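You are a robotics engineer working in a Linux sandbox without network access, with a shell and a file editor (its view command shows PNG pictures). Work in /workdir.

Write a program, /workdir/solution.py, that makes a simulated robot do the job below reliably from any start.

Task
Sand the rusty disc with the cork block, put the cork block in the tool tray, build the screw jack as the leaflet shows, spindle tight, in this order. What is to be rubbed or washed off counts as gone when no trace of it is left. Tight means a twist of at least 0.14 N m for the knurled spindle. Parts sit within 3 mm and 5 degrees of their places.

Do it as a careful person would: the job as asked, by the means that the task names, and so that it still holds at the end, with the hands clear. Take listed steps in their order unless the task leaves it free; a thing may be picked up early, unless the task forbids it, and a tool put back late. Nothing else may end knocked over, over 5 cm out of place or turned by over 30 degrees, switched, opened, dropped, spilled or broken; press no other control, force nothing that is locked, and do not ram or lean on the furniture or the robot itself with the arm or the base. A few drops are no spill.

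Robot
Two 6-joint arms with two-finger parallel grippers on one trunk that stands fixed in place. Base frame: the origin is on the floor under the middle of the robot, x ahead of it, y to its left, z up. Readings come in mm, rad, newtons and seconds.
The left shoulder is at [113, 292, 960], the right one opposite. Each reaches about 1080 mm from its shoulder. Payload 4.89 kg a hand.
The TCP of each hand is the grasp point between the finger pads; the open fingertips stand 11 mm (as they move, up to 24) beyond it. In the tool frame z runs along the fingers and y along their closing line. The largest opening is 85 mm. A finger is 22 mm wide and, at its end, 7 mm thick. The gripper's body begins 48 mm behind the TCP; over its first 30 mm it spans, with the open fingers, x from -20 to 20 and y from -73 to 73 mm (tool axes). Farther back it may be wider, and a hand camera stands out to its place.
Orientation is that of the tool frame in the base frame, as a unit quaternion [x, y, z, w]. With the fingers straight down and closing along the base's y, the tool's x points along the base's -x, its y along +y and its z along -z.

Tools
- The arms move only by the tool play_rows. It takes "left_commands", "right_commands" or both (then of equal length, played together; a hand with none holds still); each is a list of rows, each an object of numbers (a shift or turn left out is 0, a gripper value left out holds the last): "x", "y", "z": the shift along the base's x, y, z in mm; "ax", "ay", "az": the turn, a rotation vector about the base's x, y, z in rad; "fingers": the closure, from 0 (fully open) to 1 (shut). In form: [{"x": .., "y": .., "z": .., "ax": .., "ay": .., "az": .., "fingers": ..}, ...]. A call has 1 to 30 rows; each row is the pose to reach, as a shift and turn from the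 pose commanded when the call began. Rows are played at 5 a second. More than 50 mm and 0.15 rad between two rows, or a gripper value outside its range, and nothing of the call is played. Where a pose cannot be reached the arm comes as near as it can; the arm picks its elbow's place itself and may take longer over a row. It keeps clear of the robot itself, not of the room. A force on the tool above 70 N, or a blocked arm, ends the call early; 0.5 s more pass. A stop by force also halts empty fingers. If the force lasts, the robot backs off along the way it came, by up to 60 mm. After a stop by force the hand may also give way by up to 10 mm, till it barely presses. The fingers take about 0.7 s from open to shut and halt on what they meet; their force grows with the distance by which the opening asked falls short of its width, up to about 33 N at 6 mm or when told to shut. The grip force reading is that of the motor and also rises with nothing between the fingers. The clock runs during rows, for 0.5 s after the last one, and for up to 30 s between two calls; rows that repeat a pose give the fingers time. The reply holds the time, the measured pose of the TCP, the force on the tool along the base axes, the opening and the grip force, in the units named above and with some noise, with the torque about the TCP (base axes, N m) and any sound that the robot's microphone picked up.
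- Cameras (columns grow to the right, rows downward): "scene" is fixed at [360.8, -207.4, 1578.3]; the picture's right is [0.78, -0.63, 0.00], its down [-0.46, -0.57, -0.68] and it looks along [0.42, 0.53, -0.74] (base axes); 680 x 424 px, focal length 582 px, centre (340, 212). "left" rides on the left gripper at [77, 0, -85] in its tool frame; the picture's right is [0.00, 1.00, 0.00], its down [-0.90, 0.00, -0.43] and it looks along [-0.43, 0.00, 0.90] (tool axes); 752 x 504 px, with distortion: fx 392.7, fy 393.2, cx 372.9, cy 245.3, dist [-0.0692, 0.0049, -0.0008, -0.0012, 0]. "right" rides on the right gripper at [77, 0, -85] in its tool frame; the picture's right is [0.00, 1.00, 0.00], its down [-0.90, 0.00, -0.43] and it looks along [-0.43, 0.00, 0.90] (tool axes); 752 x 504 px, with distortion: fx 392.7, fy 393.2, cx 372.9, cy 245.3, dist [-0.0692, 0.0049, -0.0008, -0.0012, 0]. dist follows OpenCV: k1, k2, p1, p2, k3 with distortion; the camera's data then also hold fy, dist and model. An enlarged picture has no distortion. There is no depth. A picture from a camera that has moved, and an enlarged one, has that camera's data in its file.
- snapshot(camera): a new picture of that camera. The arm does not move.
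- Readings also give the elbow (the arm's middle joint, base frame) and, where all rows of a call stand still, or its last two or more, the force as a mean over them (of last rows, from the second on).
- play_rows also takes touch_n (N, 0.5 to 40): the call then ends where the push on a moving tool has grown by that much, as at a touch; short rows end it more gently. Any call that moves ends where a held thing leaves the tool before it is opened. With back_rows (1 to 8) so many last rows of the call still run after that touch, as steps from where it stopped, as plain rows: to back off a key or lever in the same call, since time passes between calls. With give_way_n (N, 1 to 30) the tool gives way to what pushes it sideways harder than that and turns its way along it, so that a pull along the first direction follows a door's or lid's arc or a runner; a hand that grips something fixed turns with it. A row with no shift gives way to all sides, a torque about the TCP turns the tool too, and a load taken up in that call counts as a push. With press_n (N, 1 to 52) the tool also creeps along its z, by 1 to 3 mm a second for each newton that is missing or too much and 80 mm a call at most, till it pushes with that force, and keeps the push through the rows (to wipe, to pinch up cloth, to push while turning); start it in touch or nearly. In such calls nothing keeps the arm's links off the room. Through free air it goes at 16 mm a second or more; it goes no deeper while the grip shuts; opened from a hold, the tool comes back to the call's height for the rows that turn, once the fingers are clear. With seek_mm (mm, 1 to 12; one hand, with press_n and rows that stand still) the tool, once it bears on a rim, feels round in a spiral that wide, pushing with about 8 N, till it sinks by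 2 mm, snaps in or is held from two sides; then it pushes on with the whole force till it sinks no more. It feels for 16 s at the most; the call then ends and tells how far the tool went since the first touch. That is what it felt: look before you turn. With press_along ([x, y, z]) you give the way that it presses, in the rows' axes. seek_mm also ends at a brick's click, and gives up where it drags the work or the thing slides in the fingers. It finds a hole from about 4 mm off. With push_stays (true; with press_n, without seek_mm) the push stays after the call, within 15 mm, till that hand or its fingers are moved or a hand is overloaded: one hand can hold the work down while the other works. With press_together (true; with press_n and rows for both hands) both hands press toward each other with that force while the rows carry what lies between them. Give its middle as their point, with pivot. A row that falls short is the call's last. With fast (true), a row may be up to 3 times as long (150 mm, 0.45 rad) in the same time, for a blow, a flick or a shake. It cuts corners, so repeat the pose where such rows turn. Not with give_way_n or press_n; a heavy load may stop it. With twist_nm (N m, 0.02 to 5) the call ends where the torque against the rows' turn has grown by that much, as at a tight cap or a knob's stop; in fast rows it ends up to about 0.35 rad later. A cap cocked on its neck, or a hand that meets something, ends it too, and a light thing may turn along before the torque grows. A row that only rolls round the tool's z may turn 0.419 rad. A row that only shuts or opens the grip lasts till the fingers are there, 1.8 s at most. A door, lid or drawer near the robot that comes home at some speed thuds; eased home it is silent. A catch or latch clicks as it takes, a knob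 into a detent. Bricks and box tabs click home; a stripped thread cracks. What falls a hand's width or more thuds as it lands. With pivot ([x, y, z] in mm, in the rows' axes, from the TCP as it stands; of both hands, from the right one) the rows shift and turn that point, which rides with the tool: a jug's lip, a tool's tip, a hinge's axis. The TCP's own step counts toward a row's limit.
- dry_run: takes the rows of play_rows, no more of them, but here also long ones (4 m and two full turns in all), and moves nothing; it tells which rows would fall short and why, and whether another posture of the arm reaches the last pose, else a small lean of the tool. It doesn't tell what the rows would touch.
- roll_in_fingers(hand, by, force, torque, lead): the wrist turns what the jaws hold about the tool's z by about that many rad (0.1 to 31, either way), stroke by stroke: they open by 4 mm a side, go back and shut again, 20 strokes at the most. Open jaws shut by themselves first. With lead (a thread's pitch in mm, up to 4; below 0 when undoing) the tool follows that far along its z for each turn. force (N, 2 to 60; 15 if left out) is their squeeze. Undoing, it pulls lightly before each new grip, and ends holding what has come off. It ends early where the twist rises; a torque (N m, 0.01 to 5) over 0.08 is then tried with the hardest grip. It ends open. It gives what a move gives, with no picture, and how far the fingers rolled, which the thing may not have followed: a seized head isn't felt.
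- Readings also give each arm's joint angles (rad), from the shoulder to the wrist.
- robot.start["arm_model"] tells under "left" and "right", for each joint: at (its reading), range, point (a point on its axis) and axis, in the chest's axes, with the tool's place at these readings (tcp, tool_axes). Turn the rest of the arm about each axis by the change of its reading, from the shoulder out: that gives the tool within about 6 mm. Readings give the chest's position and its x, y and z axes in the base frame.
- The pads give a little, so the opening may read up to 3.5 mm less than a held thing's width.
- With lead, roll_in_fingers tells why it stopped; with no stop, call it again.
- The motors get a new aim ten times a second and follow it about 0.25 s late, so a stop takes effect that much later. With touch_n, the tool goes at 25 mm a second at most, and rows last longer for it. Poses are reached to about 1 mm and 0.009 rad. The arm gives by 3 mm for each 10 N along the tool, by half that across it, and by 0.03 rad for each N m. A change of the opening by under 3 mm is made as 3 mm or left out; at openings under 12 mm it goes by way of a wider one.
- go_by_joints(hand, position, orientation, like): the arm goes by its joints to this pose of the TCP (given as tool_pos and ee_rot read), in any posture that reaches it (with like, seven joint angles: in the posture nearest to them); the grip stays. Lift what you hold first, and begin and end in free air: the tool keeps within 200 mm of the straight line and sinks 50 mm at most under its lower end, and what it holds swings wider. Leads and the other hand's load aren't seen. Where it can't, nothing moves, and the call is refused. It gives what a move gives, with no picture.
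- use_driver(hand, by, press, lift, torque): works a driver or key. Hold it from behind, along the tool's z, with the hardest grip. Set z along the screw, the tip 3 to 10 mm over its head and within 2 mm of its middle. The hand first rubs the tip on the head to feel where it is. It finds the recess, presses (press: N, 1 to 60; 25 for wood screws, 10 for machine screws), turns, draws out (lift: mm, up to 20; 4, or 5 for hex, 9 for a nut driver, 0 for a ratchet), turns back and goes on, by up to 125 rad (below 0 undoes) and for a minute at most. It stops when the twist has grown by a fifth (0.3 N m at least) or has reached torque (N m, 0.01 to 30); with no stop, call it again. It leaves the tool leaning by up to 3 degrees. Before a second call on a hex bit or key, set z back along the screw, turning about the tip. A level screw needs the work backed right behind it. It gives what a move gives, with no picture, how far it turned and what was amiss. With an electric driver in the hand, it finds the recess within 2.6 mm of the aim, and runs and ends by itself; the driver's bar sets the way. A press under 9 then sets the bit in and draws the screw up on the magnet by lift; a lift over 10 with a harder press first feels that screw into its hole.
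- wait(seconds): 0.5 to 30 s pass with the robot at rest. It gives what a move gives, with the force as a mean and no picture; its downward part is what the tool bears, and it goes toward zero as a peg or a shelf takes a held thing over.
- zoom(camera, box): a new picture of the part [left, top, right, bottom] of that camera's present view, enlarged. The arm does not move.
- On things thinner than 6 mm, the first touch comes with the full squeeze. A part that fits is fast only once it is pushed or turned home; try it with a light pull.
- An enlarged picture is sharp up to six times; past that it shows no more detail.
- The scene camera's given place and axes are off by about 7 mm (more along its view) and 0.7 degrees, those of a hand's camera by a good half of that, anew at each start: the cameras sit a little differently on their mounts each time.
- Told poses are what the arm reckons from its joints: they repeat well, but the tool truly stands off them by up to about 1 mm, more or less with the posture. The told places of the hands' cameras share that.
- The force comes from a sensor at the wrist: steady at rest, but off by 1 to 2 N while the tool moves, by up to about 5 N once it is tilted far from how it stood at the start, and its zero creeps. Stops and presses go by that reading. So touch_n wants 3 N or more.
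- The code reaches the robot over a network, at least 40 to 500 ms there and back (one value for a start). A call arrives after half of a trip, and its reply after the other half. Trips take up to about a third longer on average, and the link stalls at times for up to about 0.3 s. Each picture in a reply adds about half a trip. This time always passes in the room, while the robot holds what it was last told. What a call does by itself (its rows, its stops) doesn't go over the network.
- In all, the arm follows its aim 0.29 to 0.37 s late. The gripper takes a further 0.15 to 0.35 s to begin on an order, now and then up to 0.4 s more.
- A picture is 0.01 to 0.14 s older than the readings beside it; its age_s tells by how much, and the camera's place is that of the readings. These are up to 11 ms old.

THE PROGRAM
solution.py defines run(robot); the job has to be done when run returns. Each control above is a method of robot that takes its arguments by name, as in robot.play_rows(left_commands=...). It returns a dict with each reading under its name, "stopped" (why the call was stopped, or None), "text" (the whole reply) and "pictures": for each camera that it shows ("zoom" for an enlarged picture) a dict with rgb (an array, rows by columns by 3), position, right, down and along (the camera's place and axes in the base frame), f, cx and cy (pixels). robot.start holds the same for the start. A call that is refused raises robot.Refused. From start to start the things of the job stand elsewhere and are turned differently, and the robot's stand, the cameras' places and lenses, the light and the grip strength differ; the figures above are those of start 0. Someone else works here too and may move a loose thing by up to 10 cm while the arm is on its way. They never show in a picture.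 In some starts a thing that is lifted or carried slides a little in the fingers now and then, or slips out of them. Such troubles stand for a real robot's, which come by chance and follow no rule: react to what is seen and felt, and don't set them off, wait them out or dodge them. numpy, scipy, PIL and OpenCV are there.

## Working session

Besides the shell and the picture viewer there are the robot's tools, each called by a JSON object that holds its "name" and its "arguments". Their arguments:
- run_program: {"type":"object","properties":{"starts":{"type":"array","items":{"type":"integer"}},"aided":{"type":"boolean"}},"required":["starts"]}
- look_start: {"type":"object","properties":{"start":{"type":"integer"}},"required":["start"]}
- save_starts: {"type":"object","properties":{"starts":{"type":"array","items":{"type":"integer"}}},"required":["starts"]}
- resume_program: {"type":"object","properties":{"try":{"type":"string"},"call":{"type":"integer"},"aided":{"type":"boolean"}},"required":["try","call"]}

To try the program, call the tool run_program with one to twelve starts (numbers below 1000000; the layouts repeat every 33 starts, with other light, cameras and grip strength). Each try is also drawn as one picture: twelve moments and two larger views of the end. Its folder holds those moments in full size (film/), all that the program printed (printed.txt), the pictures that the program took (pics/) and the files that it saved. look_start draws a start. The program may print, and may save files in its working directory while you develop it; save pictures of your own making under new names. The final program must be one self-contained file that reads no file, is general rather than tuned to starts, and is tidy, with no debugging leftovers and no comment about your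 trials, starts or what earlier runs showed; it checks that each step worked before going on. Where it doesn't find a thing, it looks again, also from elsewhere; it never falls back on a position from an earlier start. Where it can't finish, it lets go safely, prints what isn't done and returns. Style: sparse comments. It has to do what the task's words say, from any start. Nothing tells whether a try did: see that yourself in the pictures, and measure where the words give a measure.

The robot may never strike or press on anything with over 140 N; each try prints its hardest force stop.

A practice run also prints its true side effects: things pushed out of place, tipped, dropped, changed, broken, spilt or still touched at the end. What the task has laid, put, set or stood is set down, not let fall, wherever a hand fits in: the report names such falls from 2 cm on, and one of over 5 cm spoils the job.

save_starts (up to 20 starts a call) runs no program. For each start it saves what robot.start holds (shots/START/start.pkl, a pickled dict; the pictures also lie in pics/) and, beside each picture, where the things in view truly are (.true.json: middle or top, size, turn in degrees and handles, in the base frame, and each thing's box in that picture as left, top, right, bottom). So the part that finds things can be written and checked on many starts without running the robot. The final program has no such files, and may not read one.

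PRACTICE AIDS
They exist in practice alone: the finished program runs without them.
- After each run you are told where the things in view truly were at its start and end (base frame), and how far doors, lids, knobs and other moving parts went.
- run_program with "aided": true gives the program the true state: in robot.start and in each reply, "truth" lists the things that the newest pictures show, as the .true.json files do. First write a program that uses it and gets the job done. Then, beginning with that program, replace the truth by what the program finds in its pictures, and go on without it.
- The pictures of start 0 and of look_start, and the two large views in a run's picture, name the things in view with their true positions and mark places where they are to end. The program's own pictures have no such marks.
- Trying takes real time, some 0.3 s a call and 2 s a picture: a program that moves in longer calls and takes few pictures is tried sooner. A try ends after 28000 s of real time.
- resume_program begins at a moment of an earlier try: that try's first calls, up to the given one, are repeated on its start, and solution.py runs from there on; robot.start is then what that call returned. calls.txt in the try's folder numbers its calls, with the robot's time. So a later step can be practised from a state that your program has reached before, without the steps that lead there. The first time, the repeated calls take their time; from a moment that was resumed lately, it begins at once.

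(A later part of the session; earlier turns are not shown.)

{"name": "run_program", "arguments": {"starts": [300,301,302,303,304,305,306,307,308,309,310,311]}}

```text
start 300: the program ran to its end; ended at 573 s after 218 calls; force stops 0; side effects: none; picture: runs/037_start300/film.png
truly, at the start (base frame, mm): cork block middle [685.0, 198.0, 756.0], turned -133.0 degrees; rusty disc middle [805.0, 175.0, 763.0], turned 0.0 degrees; tool tray top [763.0, 75.0, 744.0], turned -93.0 degrees; thrust ring middle [746.0, 469.0, 773.0], turned -93.0 degrees; jack saddle middle [715.0, 360.0, 754.0], turned -25.0 degrees; knurled spindle middle [685.0, 540.0, 760.0], turned -24.0 degrees; vice screw bar middle [430.0, 585.0, 846.0], turned to 0.0 degrees (shut 0.0, open 200.0); vice jaw middle [430.0, 660.0, 870.0], slid to 0.0 (shut 0.0, open 80.0); tool tray middle [763.0, 75.0, 747.0], turned -93.0 degrees; top tool cabinet drawer middle [769.0, -400.0, 872.0], slid to 0.0 (shut 0.0, open 375.0)
truly, at the end (base frame, mm): cork block middle [762.0, 74.0, 760.0], turned 178.0 degrees; rusty disc middle [820.0, 310.0, 871.0], turned 14.0 degrees; tool tray top [763.0, 75.0, 744.0], turned -93.0 degrees; thrust ring middle [820.0, 310.0, 838.0], turned -92.0 degrees; jack saddle middle [820.0, 310.0, 857.0], turned -10.0 degrees; knurled spindle middle [820.0, 310.0, 826.0], turned 158.0 degrees; jack leaflet middle [978.0, 305.0, 873.0], turned -85.0 degrees; tool tray middle [763.0, 75.0, 747.0], turned -93.0 degrees
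truly, parts that move: vice screw bar turns from 0 (shut) to 200 (open) degrees: 0 at the start, 0 to 0 on the way, 0 at the end; vice jaw slides from 0 (shut) to 80 (open) mm: 0 at the start, 0 to 0 on the way, 0 at the end; top tool cabinet drawer slides from 0 (shut) to 375 (open) mm: 0 at the start, 0 to 0 on the way, 0 at the end; bottom left small parts cabinet drawer slides from 0 (shut) to 125 (open) mm: 0 at the start, 0 to 0 on the way, 0 at the end
The job is done.

start 301: the program ran to its end; ended at 544 s after 197 calls; force stops 0; side effects: none; picture: runs/037_start301/film.png
truly, at the start (base frame, mm): cork block middle [766.0, 352.0, 756.0], turned 109.0 degrees; rusty disc middle [905.0, 175.0, 763.0], turned 0.0 degrees; tool tray top [794.0, 59.0, 744.0], turned -88.0 degrees; thrust ring middle [825.0, 480.0, 773.0], turned -90.0 degrees; jack saddle middle [806.0, 168.0, 754.0], turned -17.0 degrees; knurled spindle middle [955.0, 431.0, 762.0], turned -168.0 degrees; vice screw bar middle [530.0, 585.0, 846.0], turned to 0.0 degrees (shut 0.0, open 200.0); vice jaw middle [530.0, 660.0, 870.0], slid to 0.0 (shut 0.0, open 80.0); tool tray middle [794.0, 59.0, 747.0], turned -88.0 degrees
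truly, at the end (base frame, mm): cork block middle [793.0, 59.0, 760.0], turned 2.0 degrees; rusty disc middle [920.0, 310.0, 871.0], turned 15.0 degrees; tool tray top [794.0, 59.0, 744.0], turned -88.0 degrees; thrust ring middle [920.0, 310.0, 838.0], turned -135.0 degrees; jack saddle middle [920.0, 310.0, 857.0], turned 13.0 degrees; knurled spindle middle [920.0, 310.0, 826.0], turned 99.0 degrees; jack leaflet middle [1093.0, 289.0, 873.0], turned -91.0 degrees; tool tray middle [794.0, 59.0, 747.0], turned -88.0 degrees; vice screw bar middle [530.0, 585.0, 846.0], turned to 0.0 degrees (shut 0.0, open 200.0)
truly, parts that move: vice screw bar turns from 0 (shut) to 200 (open) degrees: 0 at the start, 0 to 0 on the way, 0 at the end; vice jaw slides from 0 (shut) to 80 (open) mm: 0 at the start, 0 to 0 on the way, 0 at the end; top tool cabinet drawer slides from 0 (shut) to 375 (open) mm: 0 at the start, 0 to 0 on the way, 0 at the end
The job is done.

start 302: the program ran to its end; ended at 586 s after 203 calls; force stops 0; side effects: none; picture: runs/037_start302/film.png
truly, at the start (base frame, mm): cork block middle [783.0, 377.0, 756.0], turned -81.0 degrees; rusty disc middle [855.0, 275.0, 763.0], turned 0.0 degrees; tool tray top [794.0, 167.0, 744.0], turned -84.0 degrees; thrust ring middle [870.0, 576.0, 773.0], turned -95.0 degrees; jack saddle middle [761.0, 485.0, 754.0], turned 99.0 degrees; knurled spindle middle [668.0, 517.0, 760.0], turned 153.0 degrees; vice screw bar middle [480.0, 685.0, 846.0], turned to 0.0 degrees (shut 0.0, open 200.0); vice jaw middle [480.0, 760.0, 870.0], slid to 0.0 (shut 0.0, open 80.0); tool tray middle [794.0, 167.0, 747.0], turned -84.0 degrees; top tool cabinet drawer middle [819.0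, -300.0, 872.0], slid to 0.0 (shut 0.0, open 375.0)
truly, at the end (base frame, mm): cork block middle [793.0, 165.0, 760.0], turned -174.0 degrees; rusty disc middle [870.0, 410.0, 871.0], turned 15.0 degrees; tool tray top [794.0, 167.0, 744.0], turned -84.0 degrees; thrust ring middle [870.0, 410.0, 838.0], turned -100.0 degrees; jack saddle middle [870.0, 410.0, 857.0], turned 114.0 degrees; knurled spindle middle [870.0, 410.0, 826.0], turned 135.0 degrees; jack leaflet middle [1029.0, 365.0, 873.0], turned -90.0 degrees; tool tray middle [794.0, 167.0, 747.0], turned -84.0 degrees; vice screw bar middle [480.0, 685.0, 846.0], turned to 0.0 degrees (shut 0.0, open 200.0)
truly, parts that move: vice screw bar turns from 0 (shut) to 200 (open) degrees: 0 at the start, 0 to 0 on the way, 0 at the end; vice jaw slides from 0 (shut) to 80 (open) mm: 0 at the start, 0 to 0 on the way, 0 at the end; top tool cabinet drawer slides from 0 (shut) to 375 (open) mm: 0 at the start, 0 to 0 on the way, 0 at the end; middle left small parts cabinet drawer slides from 0 (shut) to 125 (open) mm: 0 at the start, 0 to 0 on the way, 0 at the end; bottom left small parts cabinet drawer slides from 0 (shut) to 125 (open) mm: 0 at the start, 0 to 0 on the way, 0 at the end
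The job is done.

start 303: the program ran to its end; ended at 627 s after 217 calls; force stops 0; side effects: none; picture: runs/037_start303/film.png
truly, at the start (base frame, mm): cork block middle [658.0, 353.0, 756.0], turned -78.0 degrees; rusty disc middle [805.0, 175.0, 763.0], turned 0.0 degrees; tool tray top [750.0, 57.0, 744.0], turned -102.0 degrees; thrust ring middle [725.0, 480.0, 773.0], turned -90.0 degrees; jack saddle middle [748.0, 372.0, 754.0], turned -59.0 degrees; knurled spindle middle [785.0, 551.0, 760.0], turned 57.0 degrees; vice screw bar middle [430.0, 585.0, 846.0], turned to 0.0 degrees (shut 0.0, open 200.0); vice jaw middle [430.0, 660.0, 870.0], slid to 0.0 (shut 0.0, open 80.0); tool tray middle [750.0, 57.0, 747.0], turned -102.0 degrees
truly, at the end (base frame, mm): cork block middle [749.0, 57.0, 760.0], turned 168.0 degrees; rusty disc middle [820.0, 310.0, 871.0], turned 15.0 degrees; tool tray top [750.0, 57.0, 744.0], turned -102.0 degrees; thrust ring middle [820.0, 310.0, 838.0], turned -120.0 degrees; jack saddle middle [820.0, 310.0, 857.0], turned -73.0 degrees; knurled spindle middle [820.0, 310.0, 826.0], turned 62.0 degrees; jack leaflet middle [975.0, 230.0, 873.0], turned -91.0 degrees; tool tray middle [750.0, 57.0, 747.0], turned -102.0 degrees; vice screw bar middle [430.0, 585.0, 846.0], turned to 0.0 degrees (shut 0.0, open 200.0)
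truly, parts that move: vice screw bar turns from 0 (shut) to 200 (open) degrees: 0 at the start, 0 to 0 on the way, 0 at the end; vice jaw slides from 0 (shut) to 80 (open) mm: 0 at the start, 0 to 0 on the way, 0 at the end; bottom left small parts cabinet drawer slides from 0 (shut) to 125 (open) mm: 0 at the start, 0 to 0 on the way, 0 at the end; top tool cabinet drawer slides from 0 (shut) to 375 (open) mm: 0 at the start, 0 to 0 on the way, 0 at the end; second tool cabinet drawer slides from 0 (shut) to 375 (open) mm: 0 at the start, 0 to 0 on the way, 0 at the end
The job is done.

start 304: the program ran to its end; ended at 544 s after 217 calls; force stops 0; side effects: none; picture: runs/037_start304/film.png
truly, at the start (base frame, mm): cork block middle [689.0, 248.0, 756.0], turned -54.0 degrees; rusty disc middle [805.0, 175.0, 763.0], turned 0.0 degrees; tool tray top [703.0, 107.0, 744.0], turned -177.0 degrees; thrust ring middle [750.0, 491.0, 773.0], turned -95.0 degrees; jack saddle middle [685.0, 389.0, 754.0], turned -16.0 degrees; knurled spindle middle [788.0, 417.0, 760.0], turned 4.0 degrees; vice screw bar middle [430.0, 585.0, 846.0], turned to 0.0 degrees (shut 0.0, open 200.0); vice jaw middle [430.0, 660.0, 870.0], slid to 0.0 (shut 0.0, open 80.0); tool tray middle [703.0, 107.0, 747.0], turned -177.0 degrees
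truly, at the end (base frame, mm): cork block middle [703.0, 106.0, 760.0], turned -87.0 degrees; rusty disc middle [820.0, 310.0, 871.0], turned 15.0 degrees; tool tray top [703.0, 107.0, 744.0], turned -177.0 degrees; thrust ring middle [820.0, 310.0, 838.0], turned -125.0 degrees; jack saddle middle [820.0, 310.0, 857.0], turned 0.0 degrees; knurled spindle middle [820.0, 310.0, 826.0], turned 60.0 degrees; jack leaflet middle [976.0, 347.0, 873.0], turned -93.0 degrees; tool tray middle [703.0, 107.0, 747.0], turned -177.0 degrees
truly, parts that move: vice screw bar turns from 0 (shut) to 200 (open) degrees: 0 at the start, 0 to 0 on the way, 0 at the end; vice jaw slides from 0 (shut) to 80 (open) mm: 0 at the start, 0 to 0 on the way, 0 at the end
The job is done.

start 305: the program ran to its end; ended at 1358 s after 552 calls; force stops 0; side effects: none; picture: runs/037_start305/film.png
truly, at the start (base frame, mm): cork block middle [729.0, -242.0, 756.0], turned -171.0 degrees; rusty disc middle [764.0, -374.0, 763.0], turned -45.0 degrees; tool tray top [612.0, -367.0, 744.0], turned -129.0 degrees; thrust ring middle [923.0, -102.0, 773.0], turned -135.0 degrees; jack saddle middle [992.0, -39.0, 754.0], turned -62.0 degrees; knurled spindle middle [957.0, -213.0, 760.0], turned 113.0 degrees; tool tray middle [612.0, -367.0, 747.0], turned -129.0 degrees; middle left small parts cabinet drawer middle [576.0, -817.0, 1105.0], slid to 0.0 (shut 0.0, open 125.0); bottom left small parts cabinet drawer middle [576.0, -817.0, 1008.0], slid to 0.0 (shut 0.0, open 125.0); top tool cabinet drawer middle [332.0, -756.0, 872.0], slid to 0.0 (shut 0.0, open 375.0)
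truly, at the end (base frame, mm): cork block middle [729.0, -242.0, 756.0], turned -171.0 degrees; rusty disc middle [764.0, -374.0, 763.0], turned -45.0 degrees; tool tray top [612.0, -367.0, 744.0], turned -129.0 degrees; thrust ring middle [923.0, -102.0, 773.0], turned -135.0 degrees; jack saddle middle [992.0, -39.0, 754.0], turned -62.0 degrees; knurled spindle middle [957.0, -213.0, 760.0], turned 113.0 degrees; middle left small parts cabinet drawer middle [576.0, -817.0, 1105.0], slid to 0.0 (shut 0.0, open 125.0); top tool cabinet drawer middle [332.0, -756.0, 872.0], slid to 0.0 (shut 0.0, open 375.0)
truly, parts that move: middle left small parts cabinet drawer slides from 0 (shut) to 125 (open) mm: 0 at the start, 0 to 0 on the way, 0 at the end; bottom left small parts cabinet drawer slides from 0 (shut) to 125 (open) mm: 0 at the start, 0 to 0 on the way, 0 at the end; top tool cabinet drawer slides from 0 (shut) to 375 (open) mm: 0 at the start, 0 to 0 on the way, 0 at the end; vice screw bar turns from 0 (shut) to 200 (open) degrees: 0 at the start, 0 to 0 on the way, 0 at the end; vice jaw slides from 0 (shut) to 80 (open) mm: 0 at the start, 0 to 0 on the way, 0 at the end
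Setback: the jack's body is not to be seen
Setback: the jack's body is not to be seen
Setback: the jack's body is not to be seen
Setback: the jack's body is not to be seen
Setback: the jack's body is not to be seen
Setback: the jack's body is not to be seen
Setback: the jack's body is not to be seen
Setback: the jack's body is not to be seen
Setback: the jack's body is not to be seen
Setback: the jack's body is not to be seen
Setback: the jack's body is not to be seen
Setback: the jack's body is not to be seen
Not done: find the things; sand the disc; put the block in the tray; screw the spindle in tight; put the ring on the spindle; put the saddle on the spindle; lay the disc in the saddle; check the result

start 306: the program ran to its end; ended at 646 s after 228 calls; force stops 0; side effects: none; picture: runs/037_start306/film.png
truly, at the start (base frame, mm): cork block middle [715.0, 296.0, 756.0], turned -75.0 degrees; rusty disc middle [855.0, 175.0, 763.0], turned 0.0 degrees; tool tray top [738.0, 151.0, 744.0], turned -89.0 degrees; thrust ring middle [775.0, 480.0, 773.0], turned -90.0 degrees; jack saddle middle [867.0, 575.0, 754.0], turned -107.0 degrees; knurled spindle middle [749.0, 397.0, 760.0], turned 134.0 degrees; vice screw bar middle [480.0, 585.0, 846.0], turned to 0.0 degrees (shut 0.0, open 200.0); vice jaw middle [480.0, 660.0, 870.0], slid to 0.0 (shut 0.0, open 80.0); tool tray middle [738.0, 151.0, 747.0], turned -89.0 degrees; top tool cabinet drawer middle [819.0, -400.0, 872.0], slid to 0.0 (shut 0.0, open 375.0)
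truly, at the end (base frame, mm): cork block middle [738.0, 151.0, 760.0], turned -179.0 degrees; rusty disc middle [870.0, 311.0, 871.0], turned 14.0 degrees; tool tray top [738.0, 151.0, 744.0], turned -89.0 degrees; thrust ring middle [870.0, 310.0, 838.0], turned -120.0 degrees; jack saddle middle [870.0, 310.0, 857.0], turned -137.0 degrees; knurled spindle middle [870.0, 310.0, 826.0], turned 60.0 degrees; jack leaflet middle [1022.0, 274.0, 873.0], turned -90.0 degrees; tool tray middle [738.0, 151.0, 747.0], turned -89.0 degrees; vice screw bar middle [480.0, 585.0, 846.0], turned to 0.0 degrees (shut 0.0, open 200.0)
truly, parts that move: vice screw bar turns from 0 (shut) to 200 (open) degrees: 0 at the start, 0 to 0 on the way, 0 at the end; vice jaw slides from 0 (shut) to 80 (open) mm: 0 at the start, 0 to 0 on the way, 0 at the end; top tool cabinet drawer slides from 0 (shut) to 375 (open) mm: 0 at the start, 0 to 0 on the way, 0 at the end
The job is done.

start 307: the program ran to its end; ended at 648 s after 235 calls; force stops 0; side effects: none; picture: runs/037_start307/film.png
truly, at the start (base frame, mm): cork block middle [741.0, 183.0, 756.0], turned -91.0 degrees; rusty disc middle [855.0, 175.0, 763.0], turned 0.0 degrees; tool tray top [822.0, 59.0, 744.0], turned -99.0 degrees; thrust ring middle [775.0, 480.0, 773.0], turned -90.0 degrees; jack saddle middle [798.0, 378.0, 754.0], turned 155.0 degrees; knurled spindle middle [855.0, 538.0, 760.0], turned -153.0 degrees; vice screw bar middle [480.0, 585.0, 846.0], turned to 0.0 degrees (shut 0.0, open 200.0); vice jaw middle [480.0, 660.0, 870.0], slid to 0.0 (shut 0.0, open 80.0)
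truly, at the end (base frame, mm): cork block middle [822.0, 59.0, 760.0], turned 171.0 degrees; rusty disc middle [870.0, 311.0, 871.0], turned 15.0 degrees; tool tray top [822.0, 59.0, 744.0], turned -99.0 degrees; thrust ring middle [870.0, 310.0, 838.0], turned -120.0 degrees; jack saddle middle [870.0, 310.0, 857.0], turned 160.0 degrees; knurled spindle middle [870.0, 310.0, 826.0], turned -139.0 degrees; jack leaflet middle [1039.0, 373.0, 873.0], turned -90.0 degrees; tool tray middle [822.0, 59.0, 747.0], turned -99.0 degrees; vice screw bar middle [480.0, 585.0, 846.0], turned to 0.0 degrees (shut 0.0, open 200.0)
truly, parts that move: vice screw bar turns from 0 (shut) to 200 (open) degrees: 0 at the start, 0 to 0 on the way, 0 at the end; vice jaw slides from 0 (shut) to 80 (open) mm: 0 at the start, 0 to 0 on the way, 0 at the end; top tool cabinet drawer slides from 0 (shut) to 375 (open) mm: 0 at the start, 0 to 0 on the way, 0 at the end; second tool cabinet drawer slides from 0 (shut) to 375 (open) mm: 0 at the start, 0 to 0 on the way, 0 at the end
Setback: the saddle slipped out of the fingers
The job is done.

start 308: the program ran to its end; ended at 577 s after 207 calls; force stops 0; side effects: none; picture: runs/037_start308/film.png
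truly, at the start (base frame, mm): cork block middle [713.0, 188.0, 756.0], turned -74.0 degrees; rusty disc middle [855.0, 125.0, 763.0], turned 0.0 degrees; tool tray top [772.0, 28.0, 744.0], turned -91.0 degrees; thrust ring middle [798.0, 436.0, 773.0], turned -90.0 degrees; jack saddle middle [792.0, 315.0, 754.0], turned -74.0 degrees; knurled spindle middle [792.0, 550.0, 760.0], turned -116.0 degrees; vice screw bar middle [480.0, 535.0, 846.0], turned to 0.0 degrees (shut 0.0, open 200.0); vice jaw middle [480.0, 610.0, 870.0], slid to 0.0 (shut 0.0, open 80.0); tool tray middle [772.0, 28.0, 747.0], turned -91.0 degrees
truly, at the end (base frame, mm): cork block middle [772.0, 28.0, 760.0], turned 179.0 degrees; rusty disc middle [870.0, 260.0, 871.0], turned 14.0 degrees; tool tray top [772.0, 28.0, 744.0], turned -91.0 degrees; thrust ring middle [870.0, 260.0, 838.0], turned -90.0 degrees; jack saddle middle [870.0, 260.0, 857.0], turned -59.0 degrees; knurled spindle middle [870.0, 260.0, 826.0], turned 44.0 degrees; jack leaflet middle [1032.0, 286.0, 873.0], turned -86.0 degrees; tool tray middle [772.0, 28.0, 747.0], turned -91.0 degrees; vice screw bar middle [480.0, 535.0, 846.0], turned to 0.0 degrees (shut 0.0, open 200.0)
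truly, parts that move: vice screw bar turns from 0 (shut) to 200 (open) degrees: 0 at the start, 0 to 0 on the way, 0 at the end; vice jaw slides from 0 (shut) to 80 (open) mm: 0 at the start, 0 to 0 on the way, 0 at the end
The job is done.

start 309: the program ran to its end; ended at 565 s after 222 calls; force stops 0; side effects: none; picture: runs/037_start309/film.png
truly, at the start (base frame, mm): cork block middle [666.0, 400.0, 756.0], turned -2.0 degrees; rusty disc middle [805.0, 175.0, 763.0], turned 0.0 degrees; tool tray top [746.0, 80.0, 744.0], turned -90.0 degrees; thrust ring middle [725.0, 480.0, 773.0], turned -90.0 degrees; jack saddle middle [624.0, 514.0, 754.0], turned 53.0 degrees; knurled spindle middle [739.0, 541.0, 760.0], turned 138.0 degrees; vice screw bar middle [430.0, 585.0, 846.0], turned to 0.0 degrees (shut 0.0, open 200.0); vice jaw middle [430.0, 660.0, 870.0], slid to 0.0 (shut 0.0, open 80.0); tool tray middle [746.0, 80.0, 747.0], turned -90.0 degrees
truly, at the end (base frame, mm): cork block middle [745.0, 79.0, 760.0], turned -180.0 degrees; rusty disc middle [820.0, 310.0, 871.0], turned 14.0 degrees; tool tray top [746.0, 80.0, 744.0], turned -90.0 degrees; thrust ring middle [820.0, 310.0, 838.0], turned -90.0 degrees; jack saddle middle [820.0, 310.0, 857.0], turned -7.0 degrees; knurled spindle middle [820.0, 310.0, 826.0], turned -134.0 degrees; jack leaflet middle [983.0, 293.0, 873.0], turned -89.0 degrees; tool tray middle [746.0, 80.0, 747.0], turned -90.0 degrees
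truly, parts that move: vice screw bar turns from 0 (shut) to 200 (open) degrees: 0 at the start, 0 to 0 on the way, 0 at the end; vice jaw slides from 0 (shut) to 80 (open) mm: 0 at the start, 0 to 0 on the way, 0 at the end; bottom left small parts cabinet drawer slides from 0 (shut) to 125 (open) mm: 0 at the start, 0 to 0 on the way, 0 at the end
The job is done.

start 310: the program ran to its end; ended at 2188 s after 860 calls; force stops 0; side effects: none; picture: runs/037_start310/film.png
truly, at the start (base frame, mm): cork block middle [754.0, 228.0, 756.0], turned 104.0 degrees; rusty disc middle [854.0, 124.0, 764.0], turned 0.0 degrees; tool tray top [949.0, 6.0, 744.0], turned -92.0 degrees; thrust ring middle [794.0, 421.0, 773.0], turned -95.0 degrees; jack saddle middle [866.0, 594.0, 754.0], turned 6.0 degrees; knurled spindle middle [726.0, 340.0, 760.0], turned -42.0 degrees; vice screw bar middle [480.0, 535.0, 846.0], turned to 0.0 degrees (shut 0.0, open 200.0); vice jaw middle [480.0, 610.0, 870.0], slid to 0.0 (shut 0.0, open 80.0)
truly, at the end (base frame, mm): cork block middle [947.0, 7.0, 760.0], turned -2.0 degrees; rusty disc middle [870.0, 260.0, 871.0], turned 15.0 degrees; tool tray top [949.0, 6.0, 744.0], turned -92.0 degrees; thrust ring middle [870.0, 260.0, 838.0], turned 135.0 degrees; jack saddle middle [870.0, 260.0, 857.0], turned -39.0 degrees; knurled spindle middle [870.0, 260.0, 826.0], turned 121.0 degrees; jack leaflet middle [1022.0, 314.0, 873.0], turned -87.0 degrees; vice screw bar middle [480.0, 535.0, 846.0], turned to 0.0 degrees (shut 0.0, open 200.0)
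truly, parts that move: vice screw bar turns from 0 (shut) to 200 (open) degrees: 0 at the start, 0 to 0 on the way, 0 at the end; vice jaw slides from 0 (shut) to 80 (open) mm: 0 at the start, 0 to 0 on the way, 0 at the end; bottom left small parts cabinet drawer slides from 0 (shut) to 125 (open) mm: 0 at the start, 0 to 0 on the way, 0 at the end; middle left small parts cabinet drawer slides from 0 (shut) to 125 (open) mm: 0 at the start, 0 to 0 on the way, 0 at the end
Setback: the ring slipped out of the fingers
Setback: there is no way to take the ring
Setback: there is no way to take the ring
Setback: there is no way to take the ring
Setback: there is no way to take the ring
Setback: there is no way to take the ring
The job is done.

start 311: the program ran to its end; ended at 598 s after 198 calls; force stops 0; side effects: none; picture: runs/037_start311/film.png
truly, at the start (base frame, mm): cork block middle [716.0, 229.0, 756.0], turned -150.0 degrees; rusty disc middle [805.0, 125.0, 763.0], turned 0.0 degrees; tool tray top [760.0, 13.0, 744.0], turned -74.0 degrees; thrust ring middle [725.0, 430.0, 773.0], turned -90.0 degrees; jack saddle middle [684.0, 126.0, 754.0], turned -92.0 degrees; knurled spindle middle [832.0, 503.0, 762.0], turned 172.0 degrees; vice screw bar middle [430.0, 535.0, 846.0], turned to 0.0 degrees (shut 0.0, open 200.0); vice jaw middle [430.0, 610.0, 870.0], slid to 0.0 (shut 0.0, open 80.0); tool tray middle [760.0, 13.0, 747.0], turned -74.0 degrees
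truly, at the end (base frame, mm): cork block middle [759.0, 10.0, 760.0], turned -164.0 degrees; rusty disc middle [820.0, 260.0, 871.0], turned 14.0 degrees; tool tray top [760.0, 13.0, 744.0], turned -74.0 degrees; thrust ring middle [820.0, 260.0, 838.0], turned -90.0 degrees; jack saddle middle [820.0, 260.0, 857.0], turned -63.0 degrees; knurled spindle middle [820.0, 260.0, 826.0], turned 131.0 degrees; jack leaflet middle [987.0, 280.0, 873.0], turned -88.0 degrees; tool tray middle [760.0, 13.0, 747.0], turned -74.0 degrees
truly, parts that move: vice screw bar turns from 0 (shut) to 200 (open) degrees: 0 at the start, 0 to 0 on the way, 0 at the end; vice jaw slides from 0 (shut) to 80 (open) mm: 0 at the start, 0 to 0 on the way, 0 at the end; middle left small parts cabinet drawer slides from 0 (shut) to 125 (open) mm: 0 at the start, 0 to 0 on the way, 0 at the end; bottom left small parts cabinet drawer slides from 0 (shut) to 125 (open) mm: 0 at the start, 0 to 0 on the way, 0 at the end; top left small parts cabinet drawer slides from 0 (shut) to 125 (open) mm: 0 at the start, 0 to 0 on the way, 0 at the end; top tool cabinet drawer slides from 0 (shut) to 375 (open) mm: 0 at the start, 0 to 0 on the way, 0 at the end
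The job is done.
```

```bash
cd /workdir; cat dev/src/g_scene.py; ls runs/037_start305 runs/037_start305/pics | head -30; head -30 runs/037_start305/calls.txt | cut -c1-200
```

```text
LOOSE = ("tray", "block", "saddle", "ring", "disc", "spindle")
AREA = lattice(196, 432, 4) + [-36, 92, 0]
OVERVIEW = [(-90, 230, 15), (-90, 30, 15), (-90, -170, 15)]

# For each part: what carries it, the height of its origin over that one's, and how deep it goes in or over.
SEATS = {"spindle": ("body", 84.0, 7.0), "ring": ("body", 97.5, 28.0), "saddle": ("body", 117.0, 17.0),
         "disc": ("saddle", 13.1, 3.0)}

# How far above its seat a part is let go: the spindle on the thread's start, the disc with the fingers on the rim.
LET_GO = {"spindle": 15.7, "disc": 3.2}

# The likeness from which a match is believed.
CREDIBLE = {"rack": 0.6, "tray": 0.65, "block": 0.65, "disc": 0.7, "ring": 0.52, "saddle": 0.6, "spindle": 0.42}


def leeway(name):
    """How far a first guess may be off; the rack and the tray always stand flat on the table."""
    return (5, 5, 0.2, 1e-4, 1e-4, 0.3) if name in ("rack", "tray") else (5, 5, 3, 0.15, 0.15, 0.3)


def squared_up(thing, slight=0.08):
    """The pose with a slight tilt taken out, and with a round thing's y axis level."""
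    up = thing.axes[2]
    if abs(up).max() > np.cos(slight) and (thing.name == "block" or abs(up).argmax() == 2):
        tilt = unit(np.cross(up.round(), up) + 1e-12) * np.arccos(min(abs(up).max(), 1))
        return thing.at(axes=thing.axes @ turn(tilt))
    if thing.name == "block":
        return thing
    return thing.at(axes=lying(heading(thing.axis), np.arcsin(up[2])))


def facing(thing, direction):
    return thing if thing.axis @ direction > 0 else thing.at(axes=thing.axes @ DOWN)


class Scene:
    """What is known of the bench, and the looking that keeps it up to date."""

    def __init__(self, robot):
        self.robot = robot
        self.arms = [Arm(robot, hand) for hand in ("left", "right")]
        self.mount, self.cast, self.room, self.things = np.zeros(6), np.zeros(3, np.float32), [], {}
        self.load, self.width, self.missing = None, 0.0, {}

    def others(self, name=None):
        return [thing for thing in self.things.values() if thing.name != name]

    def obstacles(self, name=None):
        return self.room + self.others(name)

    def held(self):
        return Thing(self.load.name, self.arm.position + self.arm.axes @ self.load.position,
                     self.arm.axes @ self.load.axes, self.load.shape)

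    def check(self, stopped=None):
        if self.load is not None and self.arm.gap < self.width - 5:
            name, self.missing[self.load.name], self.load = self.load.name, self.held().position, None
            raise Trouble(f"the {name} slipped out of the fingers")
        if stopped:
            raise Trouble("a move was stopped: " + stopped[:120])

    def travel(self, q, gap=None):
        path = None if q is None else self.arm.route(q, self.obstacles(), gap or self.arm.gap, self.load)
        if path is None:
            raise NoWay("there is no free way for the arm")
        self.check(self.arm.follow(path, gap, 42 if self.load is None else 20))

    def snapshot(self):
        picture = self.robot.snapshot(camera=self.arm.hand)["pictures"][self.arm.hand]
        return View(picture, self.arm.gap, self.mount, self.cast)

    def look(self, target, distance, spin=None, slant=0.0, row=-0.19, drawback=None):
        row, things = row if self.load is None else -0.42, self.obstacles()
        viewpoints = (self.arm.viewpoint(target, distance + more, spin, slant, row, things, self.load, drawback)
                      for more in (0, 40, 100))
        self.travel(next((q for q in viewpoints if q is not None), None), OPEN if self.load is None else None)
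        view = self.snapshot()
        if self.load is not None:
            view.hide(self.held())
        return view

    def recalibrate(self, views):
        self.mount = calibrate(views)
        for view in views:
            view.set_mount(self.mount)
        return views

    def take_arm(self, target):
        """Works with the arm nearest to the target from now on, and parks the other."""
        self.arm, idle = sorted(self.arms, key=lambda arm: np.linalg.norm(target - arm.kinematics.base))
        park = idle.kinematics.joints(idle.kinematics.base + [350, 0, 190], tool_axes(0))
        self.check(idle.follow(idle.route(park, [], OPEN)))

    def find_body(self, aim):
        self.take_arm(aim)
        views = self.recalibrate([self.look(aim, *stand) for stand in
                                  ((480, -1.3, 0.15), (560, 0, 0.75), (420, 0, 0), (480, 1.3, 0.15))])
        grid = aim + lattice(360, 360, 8)
        stances = [(grid + UP * z, spins(4, np.pi / 2)) for z in range(-120, 121, 15)]
        score, body = scan("body", views, stances, spread=(10, 10, 20, 0.001, 0.001, 0.3), reach=9)
        return (body, views) if score > 0.55 else (None, views)

    def survey(self):
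        scene = View(self.robot.start["pictures"]["scene"])
        sight = scene.frame[:, 2]
        aim = scene.eye + sight * (self.robot.start["chest position"][2] - 200 - scene.eye[2]) / sight[2]
        aim[:2] *= min(1.0, 850 / np.hypot(*aim[:2]))
        for angle in (0, -0.35, 0.35, -0.7, 0.7):
            body, views = self.find_body(turn_z(angle) @ aim)
            if body and min(self.arms, key=lambda a: np.linalg.norm(body.position - a.kinematics.base)) is not self.arm:
                body, views = self.find_body(body.position)
            if body:
                break
        else:
            raise Trouble("the jack's body is not to be seen")
        cast = colour_cast(views, body.position)
        self.cast += cast
        LOG("cast", self.cast)
        for view in views:
            view.tone -= cast
        stances = [(body.position + lattice(240, 240, 4), RESTS["holder"][0][1])]
        score, holder = scan("holder", views, stances, [body], shortlist=4000)
        if score < 0.4:
            raise Trouble("the disc's holder is not to be seen")
        body = body.at(axes=max(spins(4, axes=body.axes), key=lambda a: (body.position - holder.position) @ a[:, 1]))
        self.room = [Thing("room", body.position, body.axes, ROOM)]
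        self.room += [Thing("leaflet", body.place([45, y, 0]), body.axes @ LEAFLET_AXES, LEAFLET) for y in (-100, 100)]
        self.things = {"body": body, "holder": holder}
        overview = [self.look(body.place(point), 380) for point in OVERVIEW]
        close = [self.look(body.place([-10, -45, 35]), 215, spin, slant)
                 for spin, slant in ((-1.6, 0.2), (0, 0.75), (0, 0), (1.6, 0.2), (2.9, 0.2))]
        views = self.recalibrate(overview + close + views)
        for thing in (body, holder):
            stances = [(thing.position + lattice(12, 12, 3) + UP * z, [thing.axes]) for z in range(-15, 16, 3)]
            score, thing = scan(thing.name, overview + close, stances, self.others(thing.name),
                                spread=(3, 3, 3, 1e-4, 1e-4, 0.1))
            LOG(thing.name, score, thing.position, self.mount)
            if score < 0.6:
                raise Trouble(f"the {thing.name} cannot be made out")
            self.things[thing.name] = thing
        body, holder = self.things["body"], self.things["holder"]
        score, leaflet = find_leaflet(views, body)
        LOG("leaflet", score, body.local(leaflet.position))
        self.room = [self.room[0].at(body.position, body.axes), *([leaflet] if score > 0.4 else self.room[1:])]
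        self.things["disc"] = Thing("disc", holder.place([0, 0, 23.5]), holder.axes)
        for name in ("rack", "tray", "block", "saddle", "ring", "spindle"):
            self.find(name, overview=overview)
        LOG("found", *[f"{n} {t.position.round(1)}" for n, t in self.things.items()])

    def stances(self, name, points):
        """Where a thing may rest over these points: on the table, on something flat or propped up."""
        ground = np.column_stack([points[:, :2], np.full(len(points), self.room[0].position[2])])
        floors, others = np.zeros(len(points)), self.others(name)
        for height, other in product((4, 20, 28, 35), others if name in HOLDS else []):
            floors[other.distance(ground + (height - 1) * UP) < 0] = height
        stances = []
        for rests, widest in ((RESTS[name], np.inf), (PROPPED.get(name, []), SHAPES[name].extent)):
            for height, turns in rests:
                positions = ground + np.outer(floors + height, UP)
                room = np.min([other.distance(positions) for other in [*others, *self.room[1:2]]], axis=0)
                stances.append((positions[(room > min(height / 2, 10) - 3) & (room < widest)], turns))
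        return stances

    def perches(self, name):
        """Where a part may rest on the jack."""
        if name in SEATS and (SEATS[name][0] == "body" or self.on_jack("saddle")):
            yield self.seat(name).position + np.outer(np.arange(0, 32, 3), UP), spins(1)
        if name == "spindle":
            for axes in [axes for rise in (0.83, 1.1, 1.33) for axes in spins(16, axes=lying(0, rise))]:
                yield self.things["body"].place(76 * UP) + np.outer(np.arange(21, 34, 3), axes[:, 2]), [axes]

    def matches(self, name, views, points):
        """The best matches for a thing in its usual stance, on the jack and in any other stance."""
        usual, *rare = self.stances(name, points)
        over_jack = np.hypot(*(points - self.things["body"].position).T[:2]).min() < 15
        for stances in ([usual], self.perches(name) if over_jack else [], rare):
            yield scan(name, views, stances, self.others(name), spread=leeway(name))

    def seat(self, name):
        carrier, height, _ = SEATS[name]
        return Thing(name, self.things[carrier].place(height * UP), self.things["body"].axes)

    def on_jack(self, name):
        if name not in self.things:
            return False
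        offset = self.things["body"].local(self.things[name].position)
        return np.hypot(*offset[:2]) < 20 and offset[2] > 70

    def sweeps(self, near, overview):
        if near is not None:
            yield [self.look(np.r_[near[:2], self.room[0].position[2] + 15], 330, row=-0.1)]
        yield overview or [self.look(self.room[0].place(point), 380) for point in OVERVIEW]
        for x, slant, spin in ((-170, 0.45, 0), (-30, 0.1, None)):
            for y in (-230, -70, 90, 250, 400):
                with suppress(NoWay):
                    yield [self.look(self.room[0].place([x, y, 15]), 270, spin, slant, row=-0.1)]

    def find(self, name, near=None, overview=None):
        self.things.pop(name, None)
        self.missing[name] = near
        for views in self.sweeps(near, overview):
            for score, thing in self.matches(name, views, self.room[0].place(AREA)):
                LOG("find", name, score, thing and thing.position, thing and thing.axes[2])
                if views is overview and score > CREDIBLE[name] + 0.07:
                    return self.note(thing, views)
                if score > CREDIBLE[name] / 2 and self.examine(thing):
                    return
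        raise Unseen(f"the {name} is not to be seen")

    def borne(self, disc):
        """Whether something lies under a flat disc on every side."""
        below = disc.position + spots([17], -6.5)
        return (np.min([other.distance(below) for other in self.obstacles("disc")], axis=0) < 0).all()

    def note(self, thing, views):
        """Notes a thing's pose, as lying flat where that suits the views about as well."""
        others, flat = self.others(thing.name), squared_up(thing, 0.26)
        on_saddle = thing.name == "disc" and self.on_jack("saddle")
        if on_saddle and np.linalg.norm(thing.position - self.seat("disc").position) < 5:
            flat = self.seat("disc")
        if abs(flat.axes[2]).max() > 0.9999:
            flat = fit(flat, views, others, (*leeway(thing.name)[:3], 1e-4, 1e-4, 0.1), reach=2)
            benefit = 0.05 if thing.name != "disc" or self.borne(flat) else 0.0
            if likeness(flat, views, others) > likeness(thing, views, others) - benefit:
                thing = flat
        self.things[thing.name] = squared_up(thing)
        self.missing.pop(thing.name, None)
        if on_saddle and self.on_jack("disc"):
            spread = (1.5, 1.5, 1.5, 1e-4, 1e-4, 0.1)
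            self.things["saddle"] = fit(self.things["saddle"], views, self.others("saddle"), spread, reach=2)

    def look_around(self, thing):
        """Up to two close views of a thing, from different sides and past its neighbours."""
        views, others, skin = [], self.others(thing.name), thing.place(thing.shape.skin)
        spin = wrap(heading(-self.arm.axes[:, 0]) - heading(thing.position - self.arm.kinematics.base))

        def drawback(eye):
            apart = [np.linalg.norm(unit(eye - thing.position) - unit(view.eye - thing.position)) for view in views]
            return 4 * (1 - in_sight(skin, eye, others).mean()) + 6 * max(0.5 - min(apart, default=1), 0)

        self.things[thing.name] = thing
        try:
            for side in (spin, spin - np.copysign(1.8, spin)):
                with suppress(NoWay):
                    views.append(self.look(thing.position, 200, side, 0.4, -0.05, drawback))
        finally:
            self.missing.setdefault(thing.name, thing.position)
            del self.things[thing.name]
        return views

    def examine(self, thing):
        """Looks closely, and notes the thing if it is about where it is expected."""
        name, others, views = thing.name, self.others(thing.name), self.look_around(thing)
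        if not views:
            return False
        found = fit(thing, views, others, leeway(name))
        score, found = max((likeness(found, views, others), found),
                           *self.matches(name, views, thing.position + lattice(21, 21, 3)), key=first)
        LOG("examine", name, score, found.position, found.position - thing.position, found.axes[2])
        if score <= CREDIBLE[name]:
            return False
        self.note(found, views)
        if name == "disc":
            disc, top = facing(self.things[name], UP), thing.axis
            if disc.axis[2] > 0.7:
                top = UP if any(shows_groove(disc, view) for view in views) else -UP
            self.things[name] = facing(disc, top)
            LOG("face", self.things[name].axis)
        return True

    def confirm(self, thing):
        if not self.examine(thing):
            self.find(thing.name, thing.position)

    def update(self, name, view, play=3.0):
        """Corrects a thing's pose from one view; False where the view shows that it is no longer there."""
        thing, others = self.things[name], self.others(name) + ([self.held()] if self.load else [])
        if len(visible_outline(view, thing, others)[0]) < 0.3 * len(thing.shape.edges):
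            return True
        tilt = 1e-4 if abs(thing.axes[2]).max() > 0.9999 and name != "spindle" else 0.03
        found = fit(thing, [view], others, (play, play, 0.05, tilt, tilt, play / 40), reach=play + 1)
        score = likeness(found, [view], others)
        LOG("update", name, score, found.position - thing.position)
        if score < CREDIBLE.get(name, 0.6) - 0.12:
            return False
        self.things[name] = squared_up(found)
        return True
runs/037_start305:
calls.txt
film
film.png
pics
printed.txt
solution.py

runs/037_start305/pics:
000_left.json
000_left.png
000_right.json
000_right.png
000_scene.json
000_scene.png
003_right.json
003_right.png
006_right.json
006_right.png
009_right.json
009_right.png
011_right.json
011_right.png
017_right.json
017_right.png
019_right.json
019_right.png
022_right.json
022_right.png
024_right.json
1 1.7 s play_rows
2 4.7 s play_rows
3 5.0 s snapshot
4 8.3 s play_rows
5 8.6 s snapshot
6 11.4 s play_rows
7 11.8 s snapshot
8 15.0 s play_rows
9 15.3 s snapshot
10 21.7 s play_rows
11 25.1 s play_rows
12 28.3 s play_rows
13 28.6 s snapshot
14 31.8 s play_rows
15 32.2 s snapshot
16 34.6 s play_rows
17 34.9 s snapshot
18 38.1 s play_rows
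19 38.5 s snapshot
20 47.9 s play_rows
21 52.4 s play_rows
22 52.7 s snapshot
23 56.0 s play_rows
24 56.3 s snapshot
25 59.1 s play_rows
26 59.5 s snapshot
27 63.3 s play_rows
28 63.6 s snapshot
29 72.0 s play_rows
30 75.0 s play_rows
```

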